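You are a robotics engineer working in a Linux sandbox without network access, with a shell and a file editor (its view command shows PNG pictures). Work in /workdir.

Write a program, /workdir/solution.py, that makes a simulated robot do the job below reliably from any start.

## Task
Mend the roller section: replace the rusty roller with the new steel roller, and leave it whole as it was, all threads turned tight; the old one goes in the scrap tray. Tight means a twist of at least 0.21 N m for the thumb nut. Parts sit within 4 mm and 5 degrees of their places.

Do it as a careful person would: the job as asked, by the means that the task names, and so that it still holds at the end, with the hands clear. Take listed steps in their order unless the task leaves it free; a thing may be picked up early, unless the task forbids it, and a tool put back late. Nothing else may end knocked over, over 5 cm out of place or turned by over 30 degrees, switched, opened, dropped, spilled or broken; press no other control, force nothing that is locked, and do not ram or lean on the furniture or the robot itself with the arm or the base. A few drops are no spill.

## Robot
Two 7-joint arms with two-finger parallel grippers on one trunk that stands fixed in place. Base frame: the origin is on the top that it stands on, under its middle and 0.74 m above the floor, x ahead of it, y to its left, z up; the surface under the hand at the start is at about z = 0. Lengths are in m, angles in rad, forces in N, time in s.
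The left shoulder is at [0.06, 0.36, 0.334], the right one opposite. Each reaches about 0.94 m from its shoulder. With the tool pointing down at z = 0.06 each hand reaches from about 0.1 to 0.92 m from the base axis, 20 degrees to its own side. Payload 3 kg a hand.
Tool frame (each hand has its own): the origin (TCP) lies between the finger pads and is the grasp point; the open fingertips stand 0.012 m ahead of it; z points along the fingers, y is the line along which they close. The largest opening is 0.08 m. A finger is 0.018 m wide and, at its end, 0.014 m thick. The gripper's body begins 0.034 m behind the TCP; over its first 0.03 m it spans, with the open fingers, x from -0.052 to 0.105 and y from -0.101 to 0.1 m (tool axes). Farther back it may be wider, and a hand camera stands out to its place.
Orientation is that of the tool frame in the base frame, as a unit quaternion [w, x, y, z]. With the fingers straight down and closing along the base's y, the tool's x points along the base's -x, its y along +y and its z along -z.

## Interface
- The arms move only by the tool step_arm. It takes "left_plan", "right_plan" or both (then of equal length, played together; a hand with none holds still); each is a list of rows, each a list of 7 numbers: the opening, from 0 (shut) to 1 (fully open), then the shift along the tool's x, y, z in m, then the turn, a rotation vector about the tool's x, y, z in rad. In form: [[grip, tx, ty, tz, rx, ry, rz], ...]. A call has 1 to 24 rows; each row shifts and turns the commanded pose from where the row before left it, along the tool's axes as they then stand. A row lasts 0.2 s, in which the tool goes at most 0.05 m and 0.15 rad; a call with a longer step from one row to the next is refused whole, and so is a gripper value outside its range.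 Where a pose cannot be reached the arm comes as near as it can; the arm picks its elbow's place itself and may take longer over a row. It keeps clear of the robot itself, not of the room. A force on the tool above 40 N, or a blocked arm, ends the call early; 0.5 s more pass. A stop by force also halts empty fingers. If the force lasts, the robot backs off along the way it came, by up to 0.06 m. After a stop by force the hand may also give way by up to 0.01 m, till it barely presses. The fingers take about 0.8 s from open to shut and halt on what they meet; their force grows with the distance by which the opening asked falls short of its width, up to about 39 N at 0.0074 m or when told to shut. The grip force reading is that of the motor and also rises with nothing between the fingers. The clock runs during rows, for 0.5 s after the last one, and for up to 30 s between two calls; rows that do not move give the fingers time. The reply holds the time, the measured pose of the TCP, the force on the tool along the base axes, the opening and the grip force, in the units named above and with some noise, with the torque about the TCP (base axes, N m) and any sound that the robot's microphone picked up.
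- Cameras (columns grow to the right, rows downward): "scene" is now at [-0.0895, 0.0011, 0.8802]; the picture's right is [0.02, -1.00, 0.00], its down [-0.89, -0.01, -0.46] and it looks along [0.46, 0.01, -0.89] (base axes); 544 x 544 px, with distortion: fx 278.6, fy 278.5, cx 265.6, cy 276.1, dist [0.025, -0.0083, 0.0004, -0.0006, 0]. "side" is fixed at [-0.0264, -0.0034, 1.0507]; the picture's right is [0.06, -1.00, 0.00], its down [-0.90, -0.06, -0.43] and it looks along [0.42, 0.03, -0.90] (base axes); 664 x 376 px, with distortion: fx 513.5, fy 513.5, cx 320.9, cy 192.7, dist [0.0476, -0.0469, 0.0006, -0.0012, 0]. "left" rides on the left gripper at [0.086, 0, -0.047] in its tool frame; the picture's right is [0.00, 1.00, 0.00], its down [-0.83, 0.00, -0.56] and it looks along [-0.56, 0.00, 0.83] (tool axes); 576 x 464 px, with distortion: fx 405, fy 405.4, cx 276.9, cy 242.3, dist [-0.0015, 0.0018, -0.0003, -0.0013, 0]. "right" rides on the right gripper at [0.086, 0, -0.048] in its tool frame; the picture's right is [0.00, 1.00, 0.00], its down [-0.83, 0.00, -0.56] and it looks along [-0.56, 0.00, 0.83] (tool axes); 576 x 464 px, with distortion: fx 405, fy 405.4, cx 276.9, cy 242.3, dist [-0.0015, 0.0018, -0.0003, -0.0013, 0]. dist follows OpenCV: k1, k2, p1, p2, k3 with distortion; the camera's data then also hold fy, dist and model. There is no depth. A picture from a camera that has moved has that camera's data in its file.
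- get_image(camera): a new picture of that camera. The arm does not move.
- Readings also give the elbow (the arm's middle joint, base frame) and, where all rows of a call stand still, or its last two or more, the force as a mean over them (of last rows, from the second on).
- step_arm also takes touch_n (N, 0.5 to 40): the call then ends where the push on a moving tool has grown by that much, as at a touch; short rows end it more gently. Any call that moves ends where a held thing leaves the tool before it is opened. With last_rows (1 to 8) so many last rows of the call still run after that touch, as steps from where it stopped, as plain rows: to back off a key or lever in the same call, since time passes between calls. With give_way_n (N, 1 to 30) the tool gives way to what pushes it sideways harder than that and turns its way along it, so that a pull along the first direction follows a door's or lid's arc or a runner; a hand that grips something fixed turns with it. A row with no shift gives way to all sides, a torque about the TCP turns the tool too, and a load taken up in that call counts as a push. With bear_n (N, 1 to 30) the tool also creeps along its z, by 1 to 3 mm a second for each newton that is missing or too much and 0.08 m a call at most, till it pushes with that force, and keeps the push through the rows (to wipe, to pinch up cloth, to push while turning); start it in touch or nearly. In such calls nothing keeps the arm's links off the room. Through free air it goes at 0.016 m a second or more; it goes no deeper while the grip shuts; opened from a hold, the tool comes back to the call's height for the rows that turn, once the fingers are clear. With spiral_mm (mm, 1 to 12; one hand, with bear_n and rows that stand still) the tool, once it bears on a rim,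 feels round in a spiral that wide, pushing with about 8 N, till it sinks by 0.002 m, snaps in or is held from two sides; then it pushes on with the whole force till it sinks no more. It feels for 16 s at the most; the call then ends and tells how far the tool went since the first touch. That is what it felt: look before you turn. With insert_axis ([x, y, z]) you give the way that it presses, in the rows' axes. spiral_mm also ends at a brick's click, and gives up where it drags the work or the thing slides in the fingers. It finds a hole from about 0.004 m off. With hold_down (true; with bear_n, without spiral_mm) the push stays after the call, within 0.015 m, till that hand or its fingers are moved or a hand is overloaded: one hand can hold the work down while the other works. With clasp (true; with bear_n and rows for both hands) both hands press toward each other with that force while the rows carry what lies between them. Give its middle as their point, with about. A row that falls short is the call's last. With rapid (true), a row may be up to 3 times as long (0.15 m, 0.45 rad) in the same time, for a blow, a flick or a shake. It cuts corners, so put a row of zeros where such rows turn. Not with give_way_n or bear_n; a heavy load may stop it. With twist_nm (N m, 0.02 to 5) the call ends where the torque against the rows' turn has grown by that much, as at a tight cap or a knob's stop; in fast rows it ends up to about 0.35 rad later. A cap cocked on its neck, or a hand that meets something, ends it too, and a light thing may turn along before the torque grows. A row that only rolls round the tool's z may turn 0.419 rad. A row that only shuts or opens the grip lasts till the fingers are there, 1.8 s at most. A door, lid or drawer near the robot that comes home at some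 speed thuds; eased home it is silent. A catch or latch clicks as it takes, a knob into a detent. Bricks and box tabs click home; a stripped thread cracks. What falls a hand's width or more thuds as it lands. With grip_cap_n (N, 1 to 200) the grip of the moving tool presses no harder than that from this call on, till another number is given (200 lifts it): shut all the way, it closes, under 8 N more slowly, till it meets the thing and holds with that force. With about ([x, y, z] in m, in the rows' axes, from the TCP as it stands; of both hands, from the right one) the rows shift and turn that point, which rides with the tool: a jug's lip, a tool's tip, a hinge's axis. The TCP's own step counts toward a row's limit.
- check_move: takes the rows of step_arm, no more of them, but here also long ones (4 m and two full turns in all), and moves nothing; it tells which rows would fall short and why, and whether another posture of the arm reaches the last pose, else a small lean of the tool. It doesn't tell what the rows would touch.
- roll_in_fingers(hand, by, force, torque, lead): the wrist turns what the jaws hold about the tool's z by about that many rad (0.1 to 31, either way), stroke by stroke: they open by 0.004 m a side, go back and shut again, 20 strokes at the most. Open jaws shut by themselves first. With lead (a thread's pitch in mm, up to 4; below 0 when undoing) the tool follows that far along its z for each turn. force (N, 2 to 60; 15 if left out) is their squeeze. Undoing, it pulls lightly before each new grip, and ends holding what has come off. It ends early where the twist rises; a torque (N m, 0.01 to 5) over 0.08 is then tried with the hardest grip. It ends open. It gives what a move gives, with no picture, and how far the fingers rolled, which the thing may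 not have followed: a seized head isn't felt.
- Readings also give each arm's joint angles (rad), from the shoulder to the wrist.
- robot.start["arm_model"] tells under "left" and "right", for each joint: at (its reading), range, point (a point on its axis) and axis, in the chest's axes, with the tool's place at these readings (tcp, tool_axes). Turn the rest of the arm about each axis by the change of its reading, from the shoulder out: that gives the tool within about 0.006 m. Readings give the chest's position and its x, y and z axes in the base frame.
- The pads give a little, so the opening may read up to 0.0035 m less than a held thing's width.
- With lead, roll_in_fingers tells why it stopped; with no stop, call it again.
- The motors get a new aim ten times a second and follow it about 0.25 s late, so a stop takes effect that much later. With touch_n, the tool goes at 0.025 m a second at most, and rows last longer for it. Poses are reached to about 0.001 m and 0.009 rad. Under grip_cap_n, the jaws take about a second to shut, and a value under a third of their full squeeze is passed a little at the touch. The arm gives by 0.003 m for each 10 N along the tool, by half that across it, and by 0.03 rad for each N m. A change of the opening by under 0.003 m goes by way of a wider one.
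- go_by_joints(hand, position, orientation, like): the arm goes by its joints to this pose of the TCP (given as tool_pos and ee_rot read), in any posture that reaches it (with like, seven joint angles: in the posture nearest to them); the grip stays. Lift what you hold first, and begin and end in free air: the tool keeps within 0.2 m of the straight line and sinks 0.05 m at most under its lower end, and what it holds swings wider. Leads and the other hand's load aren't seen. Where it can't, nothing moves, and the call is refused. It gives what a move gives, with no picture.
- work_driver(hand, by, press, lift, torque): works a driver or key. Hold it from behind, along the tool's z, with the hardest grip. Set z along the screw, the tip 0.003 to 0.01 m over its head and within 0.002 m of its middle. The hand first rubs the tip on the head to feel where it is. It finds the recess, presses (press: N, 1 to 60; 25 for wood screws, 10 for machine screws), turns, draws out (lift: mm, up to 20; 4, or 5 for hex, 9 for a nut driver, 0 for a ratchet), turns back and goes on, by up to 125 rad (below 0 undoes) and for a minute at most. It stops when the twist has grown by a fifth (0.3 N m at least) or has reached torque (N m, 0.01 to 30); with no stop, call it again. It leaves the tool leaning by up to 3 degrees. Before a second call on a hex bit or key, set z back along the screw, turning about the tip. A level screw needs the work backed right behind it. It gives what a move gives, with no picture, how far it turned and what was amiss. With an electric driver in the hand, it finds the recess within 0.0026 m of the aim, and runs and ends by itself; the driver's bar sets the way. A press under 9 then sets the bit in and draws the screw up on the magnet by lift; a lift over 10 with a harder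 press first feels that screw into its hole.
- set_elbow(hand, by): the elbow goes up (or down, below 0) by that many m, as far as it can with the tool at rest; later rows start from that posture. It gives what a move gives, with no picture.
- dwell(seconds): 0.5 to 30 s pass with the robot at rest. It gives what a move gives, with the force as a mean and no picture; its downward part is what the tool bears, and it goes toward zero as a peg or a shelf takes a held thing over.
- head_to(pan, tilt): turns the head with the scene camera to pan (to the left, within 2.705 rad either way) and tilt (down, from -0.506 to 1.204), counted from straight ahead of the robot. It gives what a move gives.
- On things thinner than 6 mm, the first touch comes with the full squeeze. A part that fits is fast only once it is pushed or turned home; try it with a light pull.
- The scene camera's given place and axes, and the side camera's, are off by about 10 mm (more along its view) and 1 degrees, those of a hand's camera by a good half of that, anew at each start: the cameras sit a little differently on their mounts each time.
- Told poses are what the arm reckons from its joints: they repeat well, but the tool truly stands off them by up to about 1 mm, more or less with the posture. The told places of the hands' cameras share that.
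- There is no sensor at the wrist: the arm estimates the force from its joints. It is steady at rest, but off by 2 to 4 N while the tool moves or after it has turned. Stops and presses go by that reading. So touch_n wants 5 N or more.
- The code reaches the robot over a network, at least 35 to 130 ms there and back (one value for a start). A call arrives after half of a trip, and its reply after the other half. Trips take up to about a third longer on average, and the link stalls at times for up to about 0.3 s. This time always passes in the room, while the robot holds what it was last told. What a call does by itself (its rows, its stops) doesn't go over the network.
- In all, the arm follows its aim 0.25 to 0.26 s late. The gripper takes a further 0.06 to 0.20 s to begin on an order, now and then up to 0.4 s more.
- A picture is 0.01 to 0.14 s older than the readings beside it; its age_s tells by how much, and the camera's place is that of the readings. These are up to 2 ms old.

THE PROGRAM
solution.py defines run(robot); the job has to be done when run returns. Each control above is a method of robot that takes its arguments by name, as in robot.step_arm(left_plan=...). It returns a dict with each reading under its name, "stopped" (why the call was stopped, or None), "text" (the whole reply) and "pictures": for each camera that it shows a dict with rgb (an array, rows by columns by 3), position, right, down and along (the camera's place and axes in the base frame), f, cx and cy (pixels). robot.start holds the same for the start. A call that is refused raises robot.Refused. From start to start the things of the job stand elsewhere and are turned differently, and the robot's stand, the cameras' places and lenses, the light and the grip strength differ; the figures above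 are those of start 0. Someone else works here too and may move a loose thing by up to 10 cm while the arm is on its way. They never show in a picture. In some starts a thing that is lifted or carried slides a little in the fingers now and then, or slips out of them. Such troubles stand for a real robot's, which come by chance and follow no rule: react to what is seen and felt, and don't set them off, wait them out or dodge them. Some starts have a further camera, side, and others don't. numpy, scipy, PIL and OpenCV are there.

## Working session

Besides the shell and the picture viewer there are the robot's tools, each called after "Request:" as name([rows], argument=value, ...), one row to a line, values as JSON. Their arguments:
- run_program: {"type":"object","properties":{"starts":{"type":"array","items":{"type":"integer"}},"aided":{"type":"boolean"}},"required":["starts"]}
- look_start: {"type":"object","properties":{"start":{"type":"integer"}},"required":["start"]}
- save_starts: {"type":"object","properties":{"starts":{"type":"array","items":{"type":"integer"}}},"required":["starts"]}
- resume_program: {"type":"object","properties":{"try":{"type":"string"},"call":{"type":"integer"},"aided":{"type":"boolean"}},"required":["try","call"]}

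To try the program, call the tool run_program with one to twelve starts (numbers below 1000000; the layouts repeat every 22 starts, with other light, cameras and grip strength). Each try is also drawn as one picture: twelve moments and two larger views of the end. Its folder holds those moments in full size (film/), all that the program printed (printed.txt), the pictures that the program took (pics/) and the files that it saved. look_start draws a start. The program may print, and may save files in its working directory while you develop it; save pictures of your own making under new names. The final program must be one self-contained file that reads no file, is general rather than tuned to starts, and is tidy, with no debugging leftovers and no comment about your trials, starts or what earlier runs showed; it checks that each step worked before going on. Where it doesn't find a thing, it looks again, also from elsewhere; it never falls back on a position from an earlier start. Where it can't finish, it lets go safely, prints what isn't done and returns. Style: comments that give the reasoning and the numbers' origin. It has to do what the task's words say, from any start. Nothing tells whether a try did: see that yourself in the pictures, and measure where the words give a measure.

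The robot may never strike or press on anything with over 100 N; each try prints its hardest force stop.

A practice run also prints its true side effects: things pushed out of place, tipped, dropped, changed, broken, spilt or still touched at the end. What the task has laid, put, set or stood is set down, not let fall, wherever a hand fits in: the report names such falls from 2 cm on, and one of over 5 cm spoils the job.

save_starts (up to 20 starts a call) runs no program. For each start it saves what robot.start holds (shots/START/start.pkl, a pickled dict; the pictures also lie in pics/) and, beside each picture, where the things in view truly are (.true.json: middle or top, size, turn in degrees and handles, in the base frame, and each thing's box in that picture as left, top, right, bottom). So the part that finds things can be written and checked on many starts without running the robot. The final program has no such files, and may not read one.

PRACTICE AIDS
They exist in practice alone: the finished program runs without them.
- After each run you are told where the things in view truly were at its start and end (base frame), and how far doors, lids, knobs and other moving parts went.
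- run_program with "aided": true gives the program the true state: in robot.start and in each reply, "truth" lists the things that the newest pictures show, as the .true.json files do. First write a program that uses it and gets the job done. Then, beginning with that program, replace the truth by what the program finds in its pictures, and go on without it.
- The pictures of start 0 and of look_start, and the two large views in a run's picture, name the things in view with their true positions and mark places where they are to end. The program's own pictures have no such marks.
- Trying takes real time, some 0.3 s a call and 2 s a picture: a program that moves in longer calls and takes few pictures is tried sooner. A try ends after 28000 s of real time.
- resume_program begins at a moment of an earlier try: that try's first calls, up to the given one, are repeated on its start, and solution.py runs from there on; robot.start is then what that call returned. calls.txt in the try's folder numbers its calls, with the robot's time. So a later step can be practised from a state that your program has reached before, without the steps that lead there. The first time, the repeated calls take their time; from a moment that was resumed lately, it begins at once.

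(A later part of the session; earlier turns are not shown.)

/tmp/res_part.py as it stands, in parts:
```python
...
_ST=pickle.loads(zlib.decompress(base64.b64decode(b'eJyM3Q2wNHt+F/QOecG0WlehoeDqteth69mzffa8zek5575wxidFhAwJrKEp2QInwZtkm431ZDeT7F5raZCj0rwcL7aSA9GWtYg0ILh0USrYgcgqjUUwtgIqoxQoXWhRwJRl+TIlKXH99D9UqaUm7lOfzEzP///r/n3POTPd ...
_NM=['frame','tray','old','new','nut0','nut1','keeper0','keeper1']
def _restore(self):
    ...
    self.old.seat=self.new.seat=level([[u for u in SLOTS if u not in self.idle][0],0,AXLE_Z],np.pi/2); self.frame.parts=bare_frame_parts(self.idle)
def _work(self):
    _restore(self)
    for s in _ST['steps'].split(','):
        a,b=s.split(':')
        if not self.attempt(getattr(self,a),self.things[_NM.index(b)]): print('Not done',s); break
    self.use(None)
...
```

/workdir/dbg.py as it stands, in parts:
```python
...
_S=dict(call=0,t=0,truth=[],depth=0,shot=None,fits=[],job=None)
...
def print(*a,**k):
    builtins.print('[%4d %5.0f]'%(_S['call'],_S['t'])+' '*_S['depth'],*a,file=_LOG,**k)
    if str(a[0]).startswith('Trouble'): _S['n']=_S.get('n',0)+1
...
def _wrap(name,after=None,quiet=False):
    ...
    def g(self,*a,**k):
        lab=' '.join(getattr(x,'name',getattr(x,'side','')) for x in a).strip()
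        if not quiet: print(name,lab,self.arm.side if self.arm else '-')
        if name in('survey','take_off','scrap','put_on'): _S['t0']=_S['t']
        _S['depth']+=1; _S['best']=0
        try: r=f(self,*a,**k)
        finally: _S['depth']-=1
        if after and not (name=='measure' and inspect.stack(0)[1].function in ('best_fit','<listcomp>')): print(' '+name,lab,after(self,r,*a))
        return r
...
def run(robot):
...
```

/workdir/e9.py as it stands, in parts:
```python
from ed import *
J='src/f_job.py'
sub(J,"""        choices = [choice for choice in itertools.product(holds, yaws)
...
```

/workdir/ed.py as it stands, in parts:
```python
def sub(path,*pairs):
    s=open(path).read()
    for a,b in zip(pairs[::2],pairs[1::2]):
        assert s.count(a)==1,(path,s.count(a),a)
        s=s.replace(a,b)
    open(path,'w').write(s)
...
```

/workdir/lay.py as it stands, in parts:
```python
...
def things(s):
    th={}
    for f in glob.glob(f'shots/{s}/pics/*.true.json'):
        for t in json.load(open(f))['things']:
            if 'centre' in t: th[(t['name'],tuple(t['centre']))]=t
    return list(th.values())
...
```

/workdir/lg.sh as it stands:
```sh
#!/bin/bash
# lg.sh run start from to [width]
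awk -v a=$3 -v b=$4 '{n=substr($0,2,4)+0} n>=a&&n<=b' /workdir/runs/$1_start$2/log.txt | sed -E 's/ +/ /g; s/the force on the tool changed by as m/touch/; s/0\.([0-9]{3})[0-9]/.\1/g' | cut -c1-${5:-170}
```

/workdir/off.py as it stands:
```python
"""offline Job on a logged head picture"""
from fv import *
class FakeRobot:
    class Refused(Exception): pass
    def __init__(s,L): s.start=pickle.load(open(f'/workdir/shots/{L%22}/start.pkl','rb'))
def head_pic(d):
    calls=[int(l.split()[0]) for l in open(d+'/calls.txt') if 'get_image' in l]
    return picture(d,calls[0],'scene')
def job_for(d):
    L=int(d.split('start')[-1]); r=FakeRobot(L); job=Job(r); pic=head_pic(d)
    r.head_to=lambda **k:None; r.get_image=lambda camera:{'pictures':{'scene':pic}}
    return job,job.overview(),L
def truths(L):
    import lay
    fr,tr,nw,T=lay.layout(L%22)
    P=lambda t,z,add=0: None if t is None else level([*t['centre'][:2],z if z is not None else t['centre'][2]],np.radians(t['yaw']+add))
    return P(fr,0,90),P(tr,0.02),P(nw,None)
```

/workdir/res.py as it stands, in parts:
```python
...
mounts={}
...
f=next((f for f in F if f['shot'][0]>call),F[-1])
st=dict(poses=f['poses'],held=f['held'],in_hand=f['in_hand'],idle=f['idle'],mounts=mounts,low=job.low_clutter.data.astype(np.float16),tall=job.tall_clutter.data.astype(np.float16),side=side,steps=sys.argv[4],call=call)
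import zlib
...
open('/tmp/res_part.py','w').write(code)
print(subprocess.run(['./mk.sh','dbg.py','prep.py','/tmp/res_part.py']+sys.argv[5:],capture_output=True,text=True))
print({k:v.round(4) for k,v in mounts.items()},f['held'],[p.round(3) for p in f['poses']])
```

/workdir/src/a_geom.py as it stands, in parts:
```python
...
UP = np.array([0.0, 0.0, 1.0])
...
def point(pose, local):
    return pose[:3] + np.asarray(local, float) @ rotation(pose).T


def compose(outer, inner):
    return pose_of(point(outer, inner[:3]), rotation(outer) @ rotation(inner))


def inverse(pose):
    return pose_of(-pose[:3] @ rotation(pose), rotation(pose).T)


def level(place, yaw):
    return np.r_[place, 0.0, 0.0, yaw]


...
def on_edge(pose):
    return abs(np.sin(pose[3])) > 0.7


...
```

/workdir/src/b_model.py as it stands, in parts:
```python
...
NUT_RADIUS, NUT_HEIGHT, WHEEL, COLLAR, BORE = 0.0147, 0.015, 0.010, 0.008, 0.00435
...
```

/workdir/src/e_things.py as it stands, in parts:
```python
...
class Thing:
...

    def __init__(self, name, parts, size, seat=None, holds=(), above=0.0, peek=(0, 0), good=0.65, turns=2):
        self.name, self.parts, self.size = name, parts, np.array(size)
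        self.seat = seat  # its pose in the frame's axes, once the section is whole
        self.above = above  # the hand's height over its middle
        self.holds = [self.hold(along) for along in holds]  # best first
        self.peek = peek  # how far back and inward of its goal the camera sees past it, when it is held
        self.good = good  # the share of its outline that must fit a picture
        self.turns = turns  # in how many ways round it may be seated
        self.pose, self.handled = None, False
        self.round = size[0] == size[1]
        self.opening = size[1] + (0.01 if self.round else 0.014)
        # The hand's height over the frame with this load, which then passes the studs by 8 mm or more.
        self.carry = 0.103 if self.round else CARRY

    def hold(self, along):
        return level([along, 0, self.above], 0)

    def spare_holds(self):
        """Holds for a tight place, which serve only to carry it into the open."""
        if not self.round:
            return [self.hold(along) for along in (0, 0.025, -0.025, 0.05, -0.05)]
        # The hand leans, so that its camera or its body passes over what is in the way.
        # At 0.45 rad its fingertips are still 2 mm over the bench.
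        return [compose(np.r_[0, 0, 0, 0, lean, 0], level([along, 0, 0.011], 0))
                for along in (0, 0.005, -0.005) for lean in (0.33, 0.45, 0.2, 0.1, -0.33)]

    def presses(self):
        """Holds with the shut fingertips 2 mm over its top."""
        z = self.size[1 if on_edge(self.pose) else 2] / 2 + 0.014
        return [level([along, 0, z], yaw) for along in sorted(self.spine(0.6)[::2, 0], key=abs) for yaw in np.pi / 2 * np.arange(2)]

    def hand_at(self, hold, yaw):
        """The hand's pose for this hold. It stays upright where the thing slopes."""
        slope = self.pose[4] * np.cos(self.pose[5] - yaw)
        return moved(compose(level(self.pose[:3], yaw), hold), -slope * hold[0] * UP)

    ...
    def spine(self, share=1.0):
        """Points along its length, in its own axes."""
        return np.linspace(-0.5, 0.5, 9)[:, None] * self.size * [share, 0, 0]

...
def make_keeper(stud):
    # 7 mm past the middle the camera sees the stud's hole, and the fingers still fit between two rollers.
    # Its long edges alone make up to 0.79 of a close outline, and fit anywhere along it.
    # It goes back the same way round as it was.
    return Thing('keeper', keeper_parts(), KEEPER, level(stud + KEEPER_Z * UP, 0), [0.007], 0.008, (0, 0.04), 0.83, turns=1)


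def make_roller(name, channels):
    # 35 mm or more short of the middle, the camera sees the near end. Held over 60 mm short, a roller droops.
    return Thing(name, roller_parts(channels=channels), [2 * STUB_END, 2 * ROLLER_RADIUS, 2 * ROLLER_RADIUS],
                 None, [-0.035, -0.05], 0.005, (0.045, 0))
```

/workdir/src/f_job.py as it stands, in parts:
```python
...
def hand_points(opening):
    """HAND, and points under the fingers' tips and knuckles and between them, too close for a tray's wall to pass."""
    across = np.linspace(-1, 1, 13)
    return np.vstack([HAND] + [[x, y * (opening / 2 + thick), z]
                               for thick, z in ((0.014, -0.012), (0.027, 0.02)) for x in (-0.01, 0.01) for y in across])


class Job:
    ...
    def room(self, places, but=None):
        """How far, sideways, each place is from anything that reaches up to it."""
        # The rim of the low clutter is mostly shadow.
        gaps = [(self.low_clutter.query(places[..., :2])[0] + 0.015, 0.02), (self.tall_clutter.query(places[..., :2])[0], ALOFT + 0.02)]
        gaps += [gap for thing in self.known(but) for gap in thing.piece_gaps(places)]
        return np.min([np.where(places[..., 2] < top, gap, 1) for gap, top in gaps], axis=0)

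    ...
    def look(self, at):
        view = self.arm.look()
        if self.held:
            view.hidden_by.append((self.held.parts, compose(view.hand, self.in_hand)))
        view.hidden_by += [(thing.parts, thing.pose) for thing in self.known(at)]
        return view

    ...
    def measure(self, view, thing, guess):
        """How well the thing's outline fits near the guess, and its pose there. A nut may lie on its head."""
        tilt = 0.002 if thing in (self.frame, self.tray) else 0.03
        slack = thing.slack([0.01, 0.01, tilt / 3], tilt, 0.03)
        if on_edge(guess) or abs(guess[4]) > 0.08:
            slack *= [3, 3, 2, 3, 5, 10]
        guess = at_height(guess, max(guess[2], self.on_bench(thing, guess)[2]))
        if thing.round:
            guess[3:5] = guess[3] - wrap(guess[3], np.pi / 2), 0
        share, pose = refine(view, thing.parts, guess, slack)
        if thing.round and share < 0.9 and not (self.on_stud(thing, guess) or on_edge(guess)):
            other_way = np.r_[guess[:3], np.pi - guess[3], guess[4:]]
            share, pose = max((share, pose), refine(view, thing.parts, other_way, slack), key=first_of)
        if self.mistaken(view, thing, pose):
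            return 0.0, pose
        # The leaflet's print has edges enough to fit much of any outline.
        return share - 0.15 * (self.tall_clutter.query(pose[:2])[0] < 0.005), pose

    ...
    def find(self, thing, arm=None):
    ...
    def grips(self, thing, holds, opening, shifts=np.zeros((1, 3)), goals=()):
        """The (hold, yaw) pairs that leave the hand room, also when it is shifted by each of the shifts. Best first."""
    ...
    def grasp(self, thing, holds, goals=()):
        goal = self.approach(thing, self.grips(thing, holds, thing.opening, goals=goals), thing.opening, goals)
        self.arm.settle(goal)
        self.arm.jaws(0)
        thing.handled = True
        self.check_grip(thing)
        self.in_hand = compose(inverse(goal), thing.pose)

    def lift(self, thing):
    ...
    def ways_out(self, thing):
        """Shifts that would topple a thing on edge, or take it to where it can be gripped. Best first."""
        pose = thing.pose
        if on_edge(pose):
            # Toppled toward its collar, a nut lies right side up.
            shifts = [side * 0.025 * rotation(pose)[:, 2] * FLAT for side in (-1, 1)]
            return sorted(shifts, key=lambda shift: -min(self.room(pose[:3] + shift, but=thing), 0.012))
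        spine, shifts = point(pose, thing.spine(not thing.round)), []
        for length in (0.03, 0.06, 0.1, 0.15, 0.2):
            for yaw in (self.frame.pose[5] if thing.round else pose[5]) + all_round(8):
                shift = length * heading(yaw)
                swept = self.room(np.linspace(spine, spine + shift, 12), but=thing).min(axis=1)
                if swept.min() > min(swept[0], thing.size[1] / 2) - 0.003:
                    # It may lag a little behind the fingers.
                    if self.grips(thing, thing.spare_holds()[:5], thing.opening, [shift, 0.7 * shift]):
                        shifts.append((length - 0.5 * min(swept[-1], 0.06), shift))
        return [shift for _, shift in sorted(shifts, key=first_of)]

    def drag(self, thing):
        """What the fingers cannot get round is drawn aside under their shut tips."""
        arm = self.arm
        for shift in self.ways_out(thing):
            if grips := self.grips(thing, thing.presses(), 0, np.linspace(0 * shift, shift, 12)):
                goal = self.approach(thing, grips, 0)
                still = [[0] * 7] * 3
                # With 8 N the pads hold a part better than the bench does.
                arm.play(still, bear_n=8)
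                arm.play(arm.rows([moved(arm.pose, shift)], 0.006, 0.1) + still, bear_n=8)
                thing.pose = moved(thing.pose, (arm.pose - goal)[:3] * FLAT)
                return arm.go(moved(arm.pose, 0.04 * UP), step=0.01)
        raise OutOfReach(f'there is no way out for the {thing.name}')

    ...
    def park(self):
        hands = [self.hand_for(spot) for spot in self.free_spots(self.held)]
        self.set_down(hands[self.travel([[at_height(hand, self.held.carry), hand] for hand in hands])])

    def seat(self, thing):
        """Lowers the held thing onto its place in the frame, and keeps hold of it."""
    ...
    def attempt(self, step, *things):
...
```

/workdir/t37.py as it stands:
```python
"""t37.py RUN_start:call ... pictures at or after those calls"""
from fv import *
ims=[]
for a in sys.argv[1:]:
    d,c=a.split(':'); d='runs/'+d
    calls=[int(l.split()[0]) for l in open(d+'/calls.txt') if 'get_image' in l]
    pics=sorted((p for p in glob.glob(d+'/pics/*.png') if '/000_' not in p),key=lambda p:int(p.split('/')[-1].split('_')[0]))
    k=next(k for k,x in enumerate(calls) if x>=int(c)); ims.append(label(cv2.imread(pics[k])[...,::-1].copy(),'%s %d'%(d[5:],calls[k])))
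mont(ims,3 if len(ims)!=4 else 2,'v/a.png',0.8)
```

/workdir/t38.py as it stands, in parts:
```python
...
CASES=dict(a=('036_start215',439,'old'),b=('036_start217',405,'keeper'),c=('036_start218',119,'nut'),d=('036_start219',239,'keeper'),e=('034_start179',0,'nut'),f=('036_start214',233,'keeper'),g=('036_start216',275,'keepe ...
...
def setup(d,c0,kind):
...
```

```bash
cd /workdir; python3 - <<'EOF'
from ed import *
sub('src/f_job.py',"slack *= [3, 3, 2, 3, 5, 10]","slack *= [3, 3, 2, 5, 5, 10]")
sub('res.py',"steps=sys.argv[4],call=call)","steps=sys.argv[4].replace('?',f['name']),call=call)",
"def _work(self):\n    _restore(self)\n","def _work(self):\n    _restore(self)\n    for t in self.things[2:]: t.handled=t is self.held or (t is not self.new and np.linalg.norm(t.pose[:3]-point(self.frame.pose,t.seat[:3]))>0.005)\n    self.things[_NM.index(_ST['steps'].split(',')[0].split(':')[1])].handled=True\n",
"        if not self.attempt(getattr(self,a),","        _S['t0']=_S['t']\n        if not self.attempt(getattr(self,a),",
"print({k:v.round(4) for k,v in mounts.items()},f['held'],[p.round(3) for p in f['poses']])","print(st['steps'],f['held'])",
"print(subprocess.run(['./mk.sh','dbg.py','prep.py','/tmp/res_part.py']+sys.argv[5:],capture_output=True,text=True))","r=subprocess.run(['./mk.sh','dbg.py','prep.py','/tmp/res_part.py']+sys.argv[5:],capture_output=True,text=True); print(r.stdout,r.stderr)")
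EOF
python3 res.py 036_start214 235 left 'take_off:?,put_on:?'
```

```text
1692 solution.py
 
take_off:keeper0,put_on:keeper0 None
```

Request:
resume_program(try="036_start214", call=235, aided=true)

```text
start 214: the program ran to its end; ended at 659 s after 122 calls; force stops 1, the hardest at 40 N; side effects: none; picture: runs/037_start214/film.png
truly, at the start (base frame, m): roller section frame middle [0.251, 0.037, 0.039], turned -89.0 degrees; steel roller middle [0.139, 0.035, 0.045], turned -89.0 degrees; steel roller middle [0.417, 0.256, 0.02], turned -12.0 degrees; steel roller middle [0.289, 0.037, 0.045], turned -89.0 degrees; steel roller middle [0.364, 0.038, 0.045], turned -89.0 degrees; yellow keeper bar middle [0.249, 0.151, 0.057], turned -89.0 degrees; yellow keeper bar middle [0.253, -0.077, 0.057], turned -89.0 degrees; thumb nut middle [0.249, 0.151, 0.072], turned -89.0 degrees; thumb nut middle [0.253, -0.077, 0.072], turned -89.0 degrees; rusty roller middle [0.214, 0.036, 0.045], turned -89.0 degrees; scrap tray top [0.265, -0.265, 0.004], turned -90.0 degrees; tool box lid middle [0.689, 0.52, 0.167], turned to -0.0 degrees (shut 0.0, open 105.0); leaflet middle [0.697, 0.015, 0.133], turned -90.0 degrees; safety goggles middle [0.68, -0.47, 0.037], turned -65.0 degrees; roller cradle middle [0.25, 0.36, 0.01], turned -90.0 degrees; tool box middle [0.69, 0.52, 0.062], turned -92.0 degrees
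truly, at the end (base frame, m): roller section frame middle [0.251, 0.037, 0.039], turned -89.0 degrees; steel roller middle [0.139, 0.035, 0.045], turned -89.0 degrees; steel roller middle [0.417, 0.256, 0.02], turned -12.0 degrees; steel roller middle [0.289, 0.037, 0.045], turned -89.0 degrees; steel roller middle [0.364, 0.038, 0.045], turned -89.0 degrees; yellow keeper bar middle [0.249, 0.151, 0.057], turned -89.0 degrees; yellow keeper bar middle [0.252, -0.077, 0.057], turned -89.0 degrees; thumb nut middle [0.263, 0.236, 0.008], turned -173.0 degrees; thumb nut middle [0.254, -0.105, 0.008], turned 152.0 degrees; rusty roller middle [0.214, 0.036, 0.045], turned -89.0 degrees; scrap tray top [0.265, -0.266, 0.004], turned -90.0 degrees
truly, parts that move: tool box lid turns from 0 (shut) to 105 (open) degrees: -0 at the start, -0 to -0 on the way, -0 at the end
[ 357   659] END cpu 32
```

```bash
cd /workdir; ./lg.sh 037 214 0 400 150 | grep -v unreach | head -40
```

```text
[ 237 460] take_off keeper left
[ 241 468] measure keeper 0.00 [ 0.386 -0.157 0.007 0. 0. 0.843] d [0. 0. 0. 0. 0. 0.] ERR [ 68.9 -56.2 -11. ] 47.3 tilt 4 | 
[ 241 468] best_fit keeper 0.88 [ 0.317 -0.1 0.019 -0. 0.059 0.021] ERR [0.1 0.6 0.9] 0.2 tilt 4
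[ 244 488] measure keeper 1.00 [ 0.318 -0.1 0.016 -0. 0.069 0.018] d [ 0.8 -0.1 -2.5 0.1 9.8 -3. ] ERR [ 0.8 0.5 -1.7] 0.0 tilt 4 | 0:148/148 4:8/8 6:
[ 247 491] measure keeper 1.00 [ 0.318 -0.1 0.016 0. 0.068 0.018] d [ 0.1 0.2 -0.1 0.1 -0.2 0.3] ERR [ 0.9 0.7 -1.8] 0.0 tilt 4 | 0:148/148 4:8/8 6:8/
[ 247 491] drag keeper left
[ 247 491] ways_out keeper 1 [[0.1, 0.002, 0.0]]
[ 251 502] measure keeper 0.90 [ 0.316 -0.099 0.016 0.005 0.073 0.02 ] d [-2. 1. -0.2 5. 4.9 1.9] ERR [-1.1 1.7 -1.9] 0.1 tilt 4 | 0:198/203 4:15/16 6
[ 260 514] stop: the force on the tool passed its limi z .031 F [-0.4, -1.0, 2.6] grip 0.0 0.0
[ 265 525] measure keeper 1.00 [ 0.397 -0.101 0.014 0. 0.053 0.028] d [-11.4 -2.3 -1.8 0.3 -20. 8. ] ERR [ 0.7 -0.1 -0.8] 0.6 tilt 3 | 0:139/139 4:8/8
[ 268 529] measure keeper 0.98 [ 0.396 -0.101 0.014 0. 0.05 0.028] d [-0.6 -0. 0. 0. -2.9 -0.1] ERR [ 0.1 -0.2 -0.7] 0.6 tilt 3 | 0:185/185 4:23/25 6:
[ 274 536] grasp keeper [ 0.446 -0.1 0.019 0.002 -0. 0.03 ] in [-0.05 0. -0.005 -0. 0.05 -0. ] gap .021 F 40.3 q [ 0.8 0.7 0. 2. -0. 0.5 0.9]
[ 276 539] park left
[ 276 539] free_spots keeper [ 0.46 -0.145 -1.942] room 0.082
[ 280 555] stop: touch z .013 F [-0.5, 0.0, -0.1] grip .021 39.6
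[ 281 556] stop: touch z .013 F [1.2, 0.8, -0.7] grip .021 39.6
[ 286 562] measure keeper 1.00 [ 0.461 -0.145 0.006 0.016 -0.005 -1.943] d [ 0.7 0.2 -0.1 15.7 -2.6 2.3] ERR [ 1.1 0.3 -1.4] -0.3 tilt 0 | 0:197/197 2
[ 289 566] measure keeper 1.00 [ 0.461 -0.145 0.007 0.015 0.001 -1.94 ] d [-0.5 -0.1 1.5 -0.7 6.2 2.7] ERR [0.6 0.2 0.1] -0.2 tilt 0 | 0:183/183 4:18/
[ 303 580] grasp keeper [ 0.458 -0.152 0.015 0.002 0.003 -1.939] in [-0.007 0. -0.008 -0. 0.001 -0. ] gap .021 F 39.7 q [ 0.6 0.8 0.3 1.8 -0.4 0.6 -0.
[ 306 582] check_hold keeper True 0.88 [-6.9 -0.3 -8.7 0.1 -1.5 0.7] ERR [-0.9 -0.2 -0.6] -0.1 tilt 0 | 0:182/185 4:13/22
[ 306 582] park left
[ 306 582] free_spots keeper [ 0.445 -0.175 -1.938] room 0.099
[ 310 596] stop: touch z .015 F [-0.5, -0.1, 1.4] grip .021 40.4
[ 311 598] stop: touch z .015 F [0.2, -0.9, 0.2] grip .021 40.0
[ 316 604] measure keeper 1.00 [ 0.446 -0.175 0.006 0.02 -0.004 -1.94 ] d [ 1.3 0.5 -0.3 15.7 -4.3 -1.8] ERR [ 0.4 0.2 -0.9] -0.2 tilt 0 | 0:197/197 2
[ 316 604] put_on keeper left
[ 319 606] measure keeper 1.00 [ 0.446 -0.175 0.006 0.031 -0.002 -1.939] d [-0.2 0.1 0.1 11.4 1.3 0.7] ERR [ 0.2 0.3 -0.8] -0.1 tilt 0 | 0:197/197 2:8
[ 322 610] measure keeper 1.00 [ 0.446 -0.175 0.007 0.031 0. -1.938] d [-0.5 -0.1 0.6 0.3 2.7 1.1] ERR [-0.4 0.2 -0.3] -0.1 tilt 0 | 0:185/185 4:18/18
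[ 331 619] grasp keeper [ 0.443 -0.181 0.015 0. 0. -1.939] in [-0.007 0. -0.008 -0. 0. -0. ] gap .021 F 40.1 q [ 0.6 0.9 0.3 1.7 -0.4 0.7 -0.7]
[ 336 627] check_hold keeper True 0.96 [-6.4 -0.4 -8. 0.1 4.7 0.9] ERR [ 0.6 -0.4 -0.5] -0.1 tilt 0 | 0:185/187 4:19/22
[ 337 627] measure frame 0.82 [ 0.251 0.037 0. 0.001 -0. 0.019] d [-0.3 0.4 0.3 -0. 0.1 0.4] ERR [-0.2 0.2 0.1] 0.1 tilt 0 | 6:48/49 8:37/37 9:2/7 12:
[ 345 637] stop: touch z .078 F [0.1, 0.1, -0.4] grip .021 39.5
[ 346 639] stop: touch z .064 F [-0.8, 1.8, 2.4] grip .021 39.6
[ 347 640] stop: touch z .064 F [2.0, -2.3, -0.6] grip .021 40.0
[ 347 640] seat keeper off [-0.2 -0.2 -0.4] q [ 0.9 0.3 0.2 2.4 -0.2 0.4 1.3]
[ 352 646] measure keeper 1.00 [ 0.252 -0.076 0.057 0.002 0.002 0.019] d [-0.5 0.6 0.6 0.2 1.5 1.9] ERR [0.2 0.6 0.3] 0.1 tilt 0 | 0:152/152 4:6/6 6:8
[ 352 646] confirm keeper off [-0.7 0.5 0.2 1.5 2.4]
[ 357 659] END cpu 32
```

```bash
cd /workdir; export OMP_NUM_THREADS=1 OPENBLAS_NUM_THREADS=1; awk '$1>=249 && $1<=263' runs/037_start214/calls.txt | tr '\n' ';'; cat > t39.py <<'EOF'
from t38 import *
for key,pose in dict(f=[.317,-.1,.017,0,.07,.018],g=[.346,.137,.021,0,-.095,2.906],a=[.258,-.188,.053,0,.35,1.58],b=[.409,.142,.048,.15,.27,.73],d=[.221,.013,.05,-.1,-.29,.83],c=[.414,-.12,.0147,1.57,0,-.63],e=[.314,-.066,.0147,1.57,0,.54]).items():
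    d,job,thing,shots=setup(*CASES[key]); f=next(iter(shots.values())); job.arm=[a for a in job.arms if a.side==f['side']][0]
    thing.pose=np.array(pose,float); t=time.time()
    g1=job.grips(thing,thing.holds,thing.opening); g2=job.grips(thing,thing.spare_holds(),thing.opening); W=job.ways_out(thing)
    print(key,thing.name,len(g1),len(g2),[thing.hand_at(*g).round(3) for g in (g1+g2)[:1]],'ways',np.round(W[:3],3).tolist(),'%.1fs'%(time.time()-t))
    for s in W[:2]:
        G=job.grips(thing,thing.presses(),0,np.linspace(0*s,s,12))
        if G:
            h=thing.hand_at(*G[0]); P=point(h,hand_points(0)); R=np.min([job.room(P+k,but=thing) for k in np.linspace(0*s,s,30)],axis=0)
            print('    ',len(G),h.round(3),R.min().round(4),hand_points(0)[R.argmin()])
        else: print('     no press')
EOF
python3 t39.py; python3 t37.py 037_start214:251 037_start214:265
```

```text
249 497.5 s step_arm;250 501.5 s step_arm;251 501.6 s get_image;252 502.6 s step_arm;253 503.4 s step_arm;254 504.1 s step_arm;255 504.9 s step_arm;256 505.7 s step_arm;257 506.5 s step_arm;258 508.5 s step_arm;259 509.7 s step_arm;260 513.7 s step_arm;261 515.2 s step_arm;262 515.7 s check_move;263 521.1 s step_arm;f keeper 0 0 [] ways [[0.1, 0.002, 0.0]] 0.2s
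     no press
g keeper 0 0 [] ways [] 0.3s
a rusty roller 0 0 [] ways [[-0.021, -0.021, 0.0], [-0.021, 0.021, 0.0], [0.001, -0.06, 0.0]] 0.3s
     20 [ 0.258 -0.188  0.087  0.     0.    -1.562] 0.039 [ 0.01   0.014 -0.012]
     20 [ 0.258 -0.188  0.087  0.     0.    -1.562] 0.0472 [ 0.01   0.014 -0.012]
b keeper 2 8 [array([0.414, 0.147, 0.054, 0.   , 0.   , 0.73 ])] ways [[0.03, -0.002, 0.0], [0.022, 0.02, 0.0], [0.02, -0.022, 0.0]] 0.4s
     14 [0.409 0.142 0.069 0.    0.    0.73 ] 0.0287 [ 0.021 -0.1    0.031]
     14 [0.409 0.142 0.069 0.    0.    0.73 ] 0.0313 [ 0.021 -0.1    0.031]
d keeper 2 6 [array([ 0.216,  0.008,  0.056,  0.   ,  0.   , -2.312])] ways [[-0.03, -0.001, 0.0], [-0.02, -0.022, 0.0], [-0.022, 0.02, 0.0]] 0.4s
     12 [0.221 0.013 0.071 0.    0.    0.83 ] 0.0235 [ 0.01  -0.014 -0.012]
     14 [0.221 0.013 0.071 0.    0.    0.83 ] 0.0235 [ 0.01  -0.014 -0.012]
c thumb nut 7 71 [array([ 0.415, -0.125,  0.024,  0.   ,  0.   , -1.37 ])] ways [[0.015, 0.02, -0.0], [-0.015, -0.02, 0.0]] 0.3s
     162 [ 0.418 -0.128  0.043  0.     0.     2.034] 0.0207 [ 0.01  -0.027  0.02 ]
     196 [ 0.414 -0.12   0.043  0.     0.    -1.632] 0.0258 [-0.007  0.1    0.031]
e thumb nut 0 9 [array([ 0.314, -0.066,  0.027,  0.   ,  0.45 , -1.474])] ways [[-0.013, 0.021, -0.0], [0.013, -0.021, 0.0]] 0.5s
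     no press
     no pressTraceback (most recent call last):
  File "/workdir/t37.py", line 8, in <module>
    k=next(k for k,x in enumerate(calls) if x>=int(c)); ims.append(label(cv2.imread(pics[k])[...,::-1].copy(),'%s %d'%(d[5:],calls[k])))
                                                                                    ~~~~^^^
IndexError: list index out of range
```

View /workdir/v/a.png

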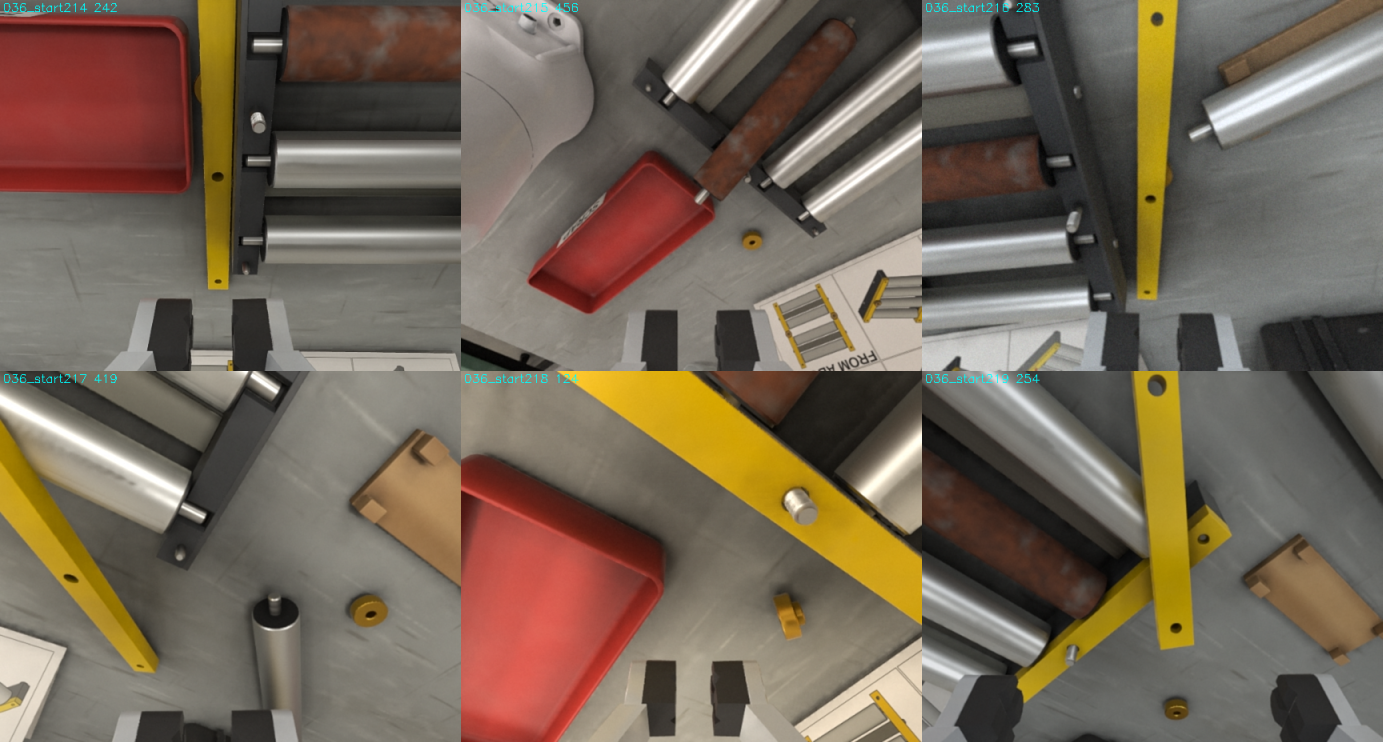

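```bash
cd /workdir; cat > /tmp/e.py <<'EOF'
import sys; sys.path.insert(0,'/workdir')
from ed import *
J='/workdir/src/f_job.py'; T='/workdir/src/e_things.py'
sub(T,'''    def hold(self, along):
        return level([along, 0, self.above], 0)
''','''    def hold(self, along, across=0.0):
        return level([along, across, self.above], 0)
''',"            return [self.hold(along) for along in (0, 0.025, -0.025, 0.05, -0.05)]\n",
"            return [self.hold(along, across) for along in self.spare * np.array([0, 0.3, -0.3, 0.65, -0.65, 1, -1])\n                    for across in (0, 0.004, -0.004)]\n",
"        return [level([along, 0, z], yaw) for along in sorted(self.spine(0.6)[::2, 0], key=abs) for yaw in np.pi / 2 * np.arange(2)]\n",
"        places = itertools.product(sorted(self.spine(0.6)[::2, 0], key=abs), (0,) if self.round else (0, 0.008, -0.008))\n        return [level([*place, z], yaw) for place in places for yaw in (0, np.pi / 2)]\n",
"good=0.65, turns=2):","good=0.65, turns=2, spare=0.0):","        self.turns = turns ","        self.spare = spare  # how far from its middle it can be held without drooping\n        self.turns = turns ",
"0.83, turns=1)","0.83, turns=1, spare=0.12)","0.005, (0.045, 0))","0.005, (0.045, 0), spare=0.05)")
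sub(J,"self.in_hand = compose(inverse(goal), thing.pose)\n","# The jaws have drawn it to their middle.\n        self.in_hand = compose(inverse(goal), thing.pose) * [1, 0, 1, 1, 1, 1]\n",
"thing.spare_holds()[:5], thing.opening","thing.holds if thing.round else thing.spare_holds(), thing.opening",
'''        for shift in self.ways_out(thing):
            if grips := self.grips(thing, thing.presses(), 0, np.linspace(0 * shift, shift, 12)):
''','''        # On the way it may slide off a nut or a keeper, and the hand with it.
        sink = np.clip(thing.pose[2] - thing.size[2] / 2, 0, NUT_HEIGHT) * (not on_edge(thing.pose)) + 0.002
        for shift in self.ways_out(thing):
            if grips := self.grips(thing, thing.presses(), 0, np.linspace(0 * shift, shift, 12) - sink * UP):
''',"0.006, 0.1) + still, bear_n=8)","0.004, 0.1) + still, bear_n=8, touch_n=20)")
EOF
python3 /tmp/e.py; export OMP_NUM_THREADS=1 OPENBLAS_NUM_THREADS=1; sed -i 's/np.linspace(0\*s,s,12))$/np.linspace(0*s,s,12)-(np.clip(pose[2]-thing.size[2]\/2,0,.015)*(not on_edge(thing.pose))+.002)*UP)/' t39.py; python3 t39.py
cat > ex14.py <<'EOF'
def _tell(self,lab):
    self.arm.look(); print(lab,[(t['name'],t['centre'],t['yaw'],t['tilt']) for t in _S['truth'] if 'keeper' in t['name']],self.arm.pose.round(3))
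def _work(self):
    _restore(self); k=self.keepers[0]; k.handled=True
    self.find(k); print('spare grips',len(self.grips(k,k.spare_holds(),k.opening)))
    self.drag(k); self.find(k)
    self.grasp(k,[k.hold(0.12),k.hold(-0.12)]); self.lift(k); _tell(self,'lifted')
    r=self.robot.dwell(seconds=2); print(r['left_wrist_force'],r['left_torque'])
    _sd=Job.set_down
    def sd(s,h): _tell(s,'before set down'); _sd(s,h)
    Job.set_down=sd
    self.park(); _tell(self,'parked')
Job.work=_work
EOF
python3 res.py 036_start214 235 left 'take_off:?' ex14.py
```

```text
f keeper 0 5 [array([ 0.437, -0.094,  0.017,  0.   ,  0.   ,  0.018])] ways [[0.03, 0.001, 0.0], [0.06, 0.001, 0.0], [0.1, 0.002, 0.0]] 0.5s
     4 [ 0.407 -0.106  0.032  0.     0.    -1.553] 0.011 [-0.01  -0.014 -0.012]
     4 [ 0.407 -0.106  0.032  0.     0.    -1.553] 0.011 [-0.01  -0.014 -0.012]
g keeper 0 10 [array([0.229, 0.165, 0.04 , 0.   , 0.   , 2.906])] ways [[-0.029, 0.007, 0.0], [0.029, -0.007, 0.0], [0.007, 0.029, 0.0]] 0.6s
     19 [ 0.258  0.158  0.051  0.     0.    -0.236] 0.0207 [ 0.01   0.014 -0.012]
     19 [0.257 0.15  0.051 0.    0.    1.335] 0.0322 [-0.01  -0.014 -0.012]
a rusty roller 0 10 [array([ 0.254, -0.221,  0.069,  0.   ,  0.   , -1.562])] ways [[0.0, -0.03, 0.0], [-0.021, -0.021, 0.0], [-0.021, 0.021, 0.0]] 0.5s
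     54 [ 0.25  -0.188  0.087  0.     0.     1.58 ] 0.0234 [-0.01  -0.014 -0.012]
     56 [ 0.258 -0.188  0.087  0.     0.    -1.562] 0.039 [ 0.01   0.014 -0.012]
b keeper 2 24 [array([0.414, 0.147, 0.054, 0.   , 0.   , 0.73 ])] ways [[0.03, -0.002, 0.0], [0.022, 0.02, 0.0], [0.02, -0.022, 0.0]] 1.8s
     21 [0.409 0.142 0.069 0.    0.    0.73 ] 0.0287 [ 0.021 -0.1    0.031]
     25 [0.409 0.142 0.069 0.    0.    0.73 ] 0.0313 [ 0.021 -0.1    0.031]
d keeper 2 24 [array([ 0.216,  0.008,  0.056,  0.   ,  0.   , -2.312])] ways [[-0.03, -0.001, 0.0], [-0.02, -0.022, 0.0], [-0.022, 0.02, 0.0]] 1.5s
     26 [0.221 0.013 0.071 0.    0.    0.83 ] 0.0235 [ 0.01  -0.014 -0.012]
     30 [0.221 0.013 0.071 0.    0.    0.83 ] 0.0235 [ 0.01  -0.014 -0.012]
c thumb nut 7 71 [array([ 0.415, -0.125,  0.024,  0.   ,  0.   , -1.37 ])] ways [[0.015, 0.02, -0.0], [-0.015, -0.02, 0.0]] 0.3s
     162 [ 0.418 -0.128  0.043  0.     0.     2.034] 0.0207 [ 0.01  -0.027  0.02 ]
     196 [ 0.414 -0.12   0.043  0.     0.    -1.632] 0.0258 [-0.007  0.1    0.031]
e thumb nut 0 9 [array([ 0.314, -0.066,  0.027,  0.   ,  0.45 , -1.474])] ways [[-0.013, 0.021, -0.0], [0.013, -0.021, 0.0]] 0.5s
     no press
     no press
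1711 solution.py
 
take_off:keeper0 None
```

```bash
cd /workdir && ls && wc -l src/*.py && cat mk.sh && cat ex14.py && cat stress.py
```

```text
__pycache__
dbg.py
e1.py
e2.py
e3.py
e4.py
e5.py
e6.py
e7.py
e8.py
e9.py
ed.py
ex1.py
ex10.py
ex11.py
ex12.py
ex13.py
ex14.py
ex2.py
ex3.py
ex4.py
ex5.py
ex6.py
ex7.py
ex8.py
ex9.py
exc.py
fv.py
kin.py
lay.py
lg.sh
lib0.py
lib1.py
lib2.py
mk.sh
mont.py
off.py
pics
prep.py
res.py
runs
shots
show.py
solution.py
src
src_old
src_v1
src_v2
src_v3
src_v4
src_v5
start0
stress.py
t1.py
t10.py
t11.py
t12.py
t13.py
t14.py
t15.py
t16.py
t17.py
t18.py
t19.py
t2.py
t20.py
t21.py
t22.py
t23.py
t24.py
t25.py
t26.py
t27.py
t28.py
t29.py
t3.py
t30.py
t31.py
t32.py
t33.py
t34.py
t35.py
t36.py
t37.py
t38.py
t39.py
t4.py
t5.py
t6.py
t7.py
t8.py
t9.py
tl.py
v
vt.py
x1.py
   82 src/a_geom.py
  126 src/b_model.py
  270 src/c_vision.py
  193 src/d_arm.py
  101 src/e_things.py
  796 src/f_job.py
 1568 total
#!/bin/bash
cd /workdir; cat src/*.py $@ > solution.py; python3 -m py_compile solution.py && python3 -m pyflakes solution.py 2>/dev/null | grep -v redefinition; wc -l solution.py
def _tell(self,lab):
    self.arm.look(); print(lab,[(t['name'],t['centre'],t['yaw'],t['tilt']) for t in _S['truth'] if 'keeper' in t['name']],self.arm.pose.round(3))
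def _work(self):
    _restore(self); k=self.keepers[0]; k.handled=True
    self.find(k); print('spare grips',len(self.grips(k,k.spare_holds(),k.opening)))
    self.drag(k); self.find(k)
    self.grasp(k,[k.hold(0.12),k.hold(-0.12)]); self.lift(k); _tell(self,'lifted')
    r=self.robot.dwell(seconds=2); print(r['left_wrist_force'],r['left_torque'])
    _sd=Job.set_down
    def sd(s,h): _tell(s,'before set down'); _sd(s,h)
    Job.set_down=sd
    self.park(); _tell(self,'parked')
Job.work=_work

# ---- practice-only stress: lets the load go in mid-carry, once in a step
_LIMIT.update(troubles=40,t=7000,step=900)
_RNG=np.random.default_rng()
_KINDS=dict(nut=0.8,keeper=0.6,roller=1.0)
_go0=Arm.go
def _go_drop(self,*way,step=0.04,rate=0.14):
    job=_S['job']
    if job.held and step==0.025 and _S.get('dropped')!=_S['t0']:
        _S['dropped']=_S['t0']
        if _RNG.random()<_KINDS[job.held.name.split()[-1]]:
            rows=self.rows([self.wound(p) for p in way],step,rate)
            length=np.cumsum([np.linalg.norm(r[1:4])+0.004 for r in rows]); k=int(np.searchsorted(length,_RNG.random()*length[-1]))
            head,rows=rows[:max(k-12,0)],rows[max(k-12,0):k]+[[(self.gap+0.01)/0.08,*r[1:]] for r in (rows+[[0]*7]*4)[k:k+4]]
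            if head: self.play(head)
            self.play(rows); self.jaws(0)
            print('=== DROP',job.held.name,'hand',self.pose.round(3),'uv',point(inverse(job.frame.pose),self.pose[:3]).round(3))
            raise Trouble('forced drop')
    return _go0(self,*way,step=step,rate=rate)
Arm.go=_go_drop
```

Request:
resume_program(try="036_start214", call=235, aided=true)

```text
start 214: the program ran to its end; ended at 548 s after 50 calls; force stops 0; side effects: none; picture: runs/038_start214/film.png
truly, at the start (base frame, m): roller section frame middle [0.251, 0.037, 0.039], turned -89.0 degrees; steel roller middle [0.139, 0.035, 0.045], turned -89.0 degrees; steel roller middle [0.417, 0.256, 0.02], turned -12.0 degrees; steel roller middle [0.289, 0.037, 0.045], turned -89.0 degrees; steel roller middle [0.364, 0.038, 0.045], turned -89.0 degrees; yellow keeper bar middle [0.249, 0.151, 0.057], turned -89.0 degrees; yellow keeper bar middle [0.253, -0.077, 0.057], turned -89.0 degrees; thumb nut middle [0.249, 0.151, 0.072], turned -89.0 degrees; thumb nut middle [0.253, -0.077, 0.072], turned -89.0 degrees; rusty roller middle [0.214, 0.036, 0.045], turned -89.0 degrees; scrap tray top [0.265, -0.265, 0.004], turned -90.0 degrees; tool box lid middle [0.689, 0.52, 0.167], turned to -0.0 degrees (shut 0.0, open 105.0); leaflet middle [0.697, 0.015, 0.133], turned -90.0 degrees; safety goggles middle [0.68, -0.47, 0.037], turned -65.0 degrees; roller cradle middle [0.25, 0.36, 0.01], turned -90.0 degrees; tool box middle [0.69, 0.52, 0.062], turned -92.0 degrees
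truly, at the end (base frame, m): roller section frame middle [0.251, 0.037, 0.039], turned -89.0 degrees; steel roller middle [0.139, 0.035, 0.045], turned -89.0 degrees; steel roller middle [0.417, 0.256, 0.02], turned -12.0 degrees; steel roller middle [0.289, 0.037, 0.045], turned -89.0 degrees; steel roller middle [0.364, 0.038, 0.045], turned -89.0 degrees; yellow keeper bar middle [0.249, 0.151, 0.057], turned -89.0 degrees; yellow keeper bar middle [0.461, -0.13, 0.007], turned 159.0 degrees; thumb nut middle [0.263, 0.236, 0.008], turned -173.0 degrees; thumb nut middle [0.251, -0.104, 0.008], turned 152.0 degrees; rusty roller middle [0.214, 0.036, 0.045], turned -89.0 degrees; scrap tray top [0.265, -0.266, 0.004], turned -90.0 degrees; scrap tray middle [0.265, -0.266, 0.02], turned -90.0 degrees; safety goggles middle [0.68, -0.47, 0.037], turned -65.0 degrees; leaflet middle [0.697, 0.015, 0.133], turned -90.0 degrees
truly, parts that move: tool box lid turns from 0 (shut) to 105 (open) degrees: -0 at the start, -0 to -0 on the way, -0 at the end
[ 285   548] END cpu 21
```

```bash
cd /workdir && ./lg.sh 038 214 0 999 260 | grep -v unreach | head -80; cat runs/038_start214/printed.txt | head -40
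```

```text
[ 241 468] measure keeper 0.00 [ 0.386 -0.157 0.007 0. 0. 0.843] d [0. 0. 0. 0. 0. 0.] ERR [ 68.9 -56.2 -11. ] 47.3 tilt 4 | 
[ 241 468] best_fit keeper 0.87 [ 0.317 -0.101 0.018 0. 0.062 0.02 ] ERR [-0.1 0.5 0.4] 0.1 tilt 4
[ 244 486] measure keeper 1.00 [ 0.318 -0.1 0.016 -0. 0.068 0.018] d [ 0.9 0.3 -2.2 -0.2 6.1 -1.9] ERR [ 0.9 0.7 -1.8] 0.0 tilt 4 | 0:149/149 4:8/8 6:8/8
[ 244 486] spare grips 5
[ 244 486] drag keeper left
[ 244 486] ways_out keeper 3 [[0.03, 0.001, 0.0], [0.06, 0.001, 0.0]]
[ 247 492] measure keeper 0.98 [ 0.318 -0.102 0.016 -0. 0.072 0.017] d [-0.4 -1.5 -0.3 -0.5 3.9 -0.2] ERR [ 0.5 -0.8 -2.1] 0.0 tilt 4 | 0:96/99 6:12/12
[ 260 510] measure keeper 1.00 [ 0.341 -0.101 0.016 -0.001 0.066 0.023] d [-5.7 1.4 -0. -0.5 -6.6 5.8] ERR [ 0.1 0.5 -1.1] 0.3 tilt 4 | 0:141/141 4:8/8 6:1/1
[ 263 514] measure keeper 1.00 [ 0.341 -0.101 0.016 0. 0.065 0.023] d [ 0. -0.8 0.2 0.9 -0.6 0.1] ERR [ 0.1 -0.3 -0.9] 0.3 tilt 4 | 0:165/165 6:11/11
[ 272 523] grasp keeper [ 0.461 -0.099 0.016 0. 0.002 0.022] in [-0.12 0. -0. 0. 0.065 0. ] gap .021 F 40.2 q [ 0.8 0.7 0. 1.9 -0. 0.5 0.9]
[ 275 525] lifted [('yellow keeper bar', [0.249, 0.151, 0.057], -89.0, 0), ('yellow keeper bar', [0.341, -0.101, 0.058], -89.0, 0)] [ 0.461 -0.099 0.065 0.005 -0.06 0.022]
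[ 276 528] [0.4, -1.5, -2.0] [0.28, -0.05, -0.18]
[ 276 528] park left
[ 276 528] free_spots keeper [ 0.46 -0.13 -1.941] room 0.072
[ 279 537] before set down [('yellow keeper bar', [0.249, 0.151, 0.057], -89.0, 0), ('yellow keeper bar', [0.461, -0.129, 0.108], 158.0, 0)] [ 0.416 -0.241 0.116 0.005 -0.067 -1.942]
[ 281 544] stop: touch z .014 F [0.3, 2.1, 0.4] grip .021 39.5
[ 282 545] stop: touch z .014 F [-0.6, -2.6, 1.3] grip .021 39.7
[ 285 548] parked [('yellow keeper bar', [0.249, 0.151, 0.057], -89.0, 0), ('yellow keeper bar', [0.461, -0.13, 0.007], 159.0, 0)] [ 0.416 -0.241 0.044 -0. -0.068 -1.942]
[ 285 548] END cpu 21
[ 285   548] END cpu 21
```

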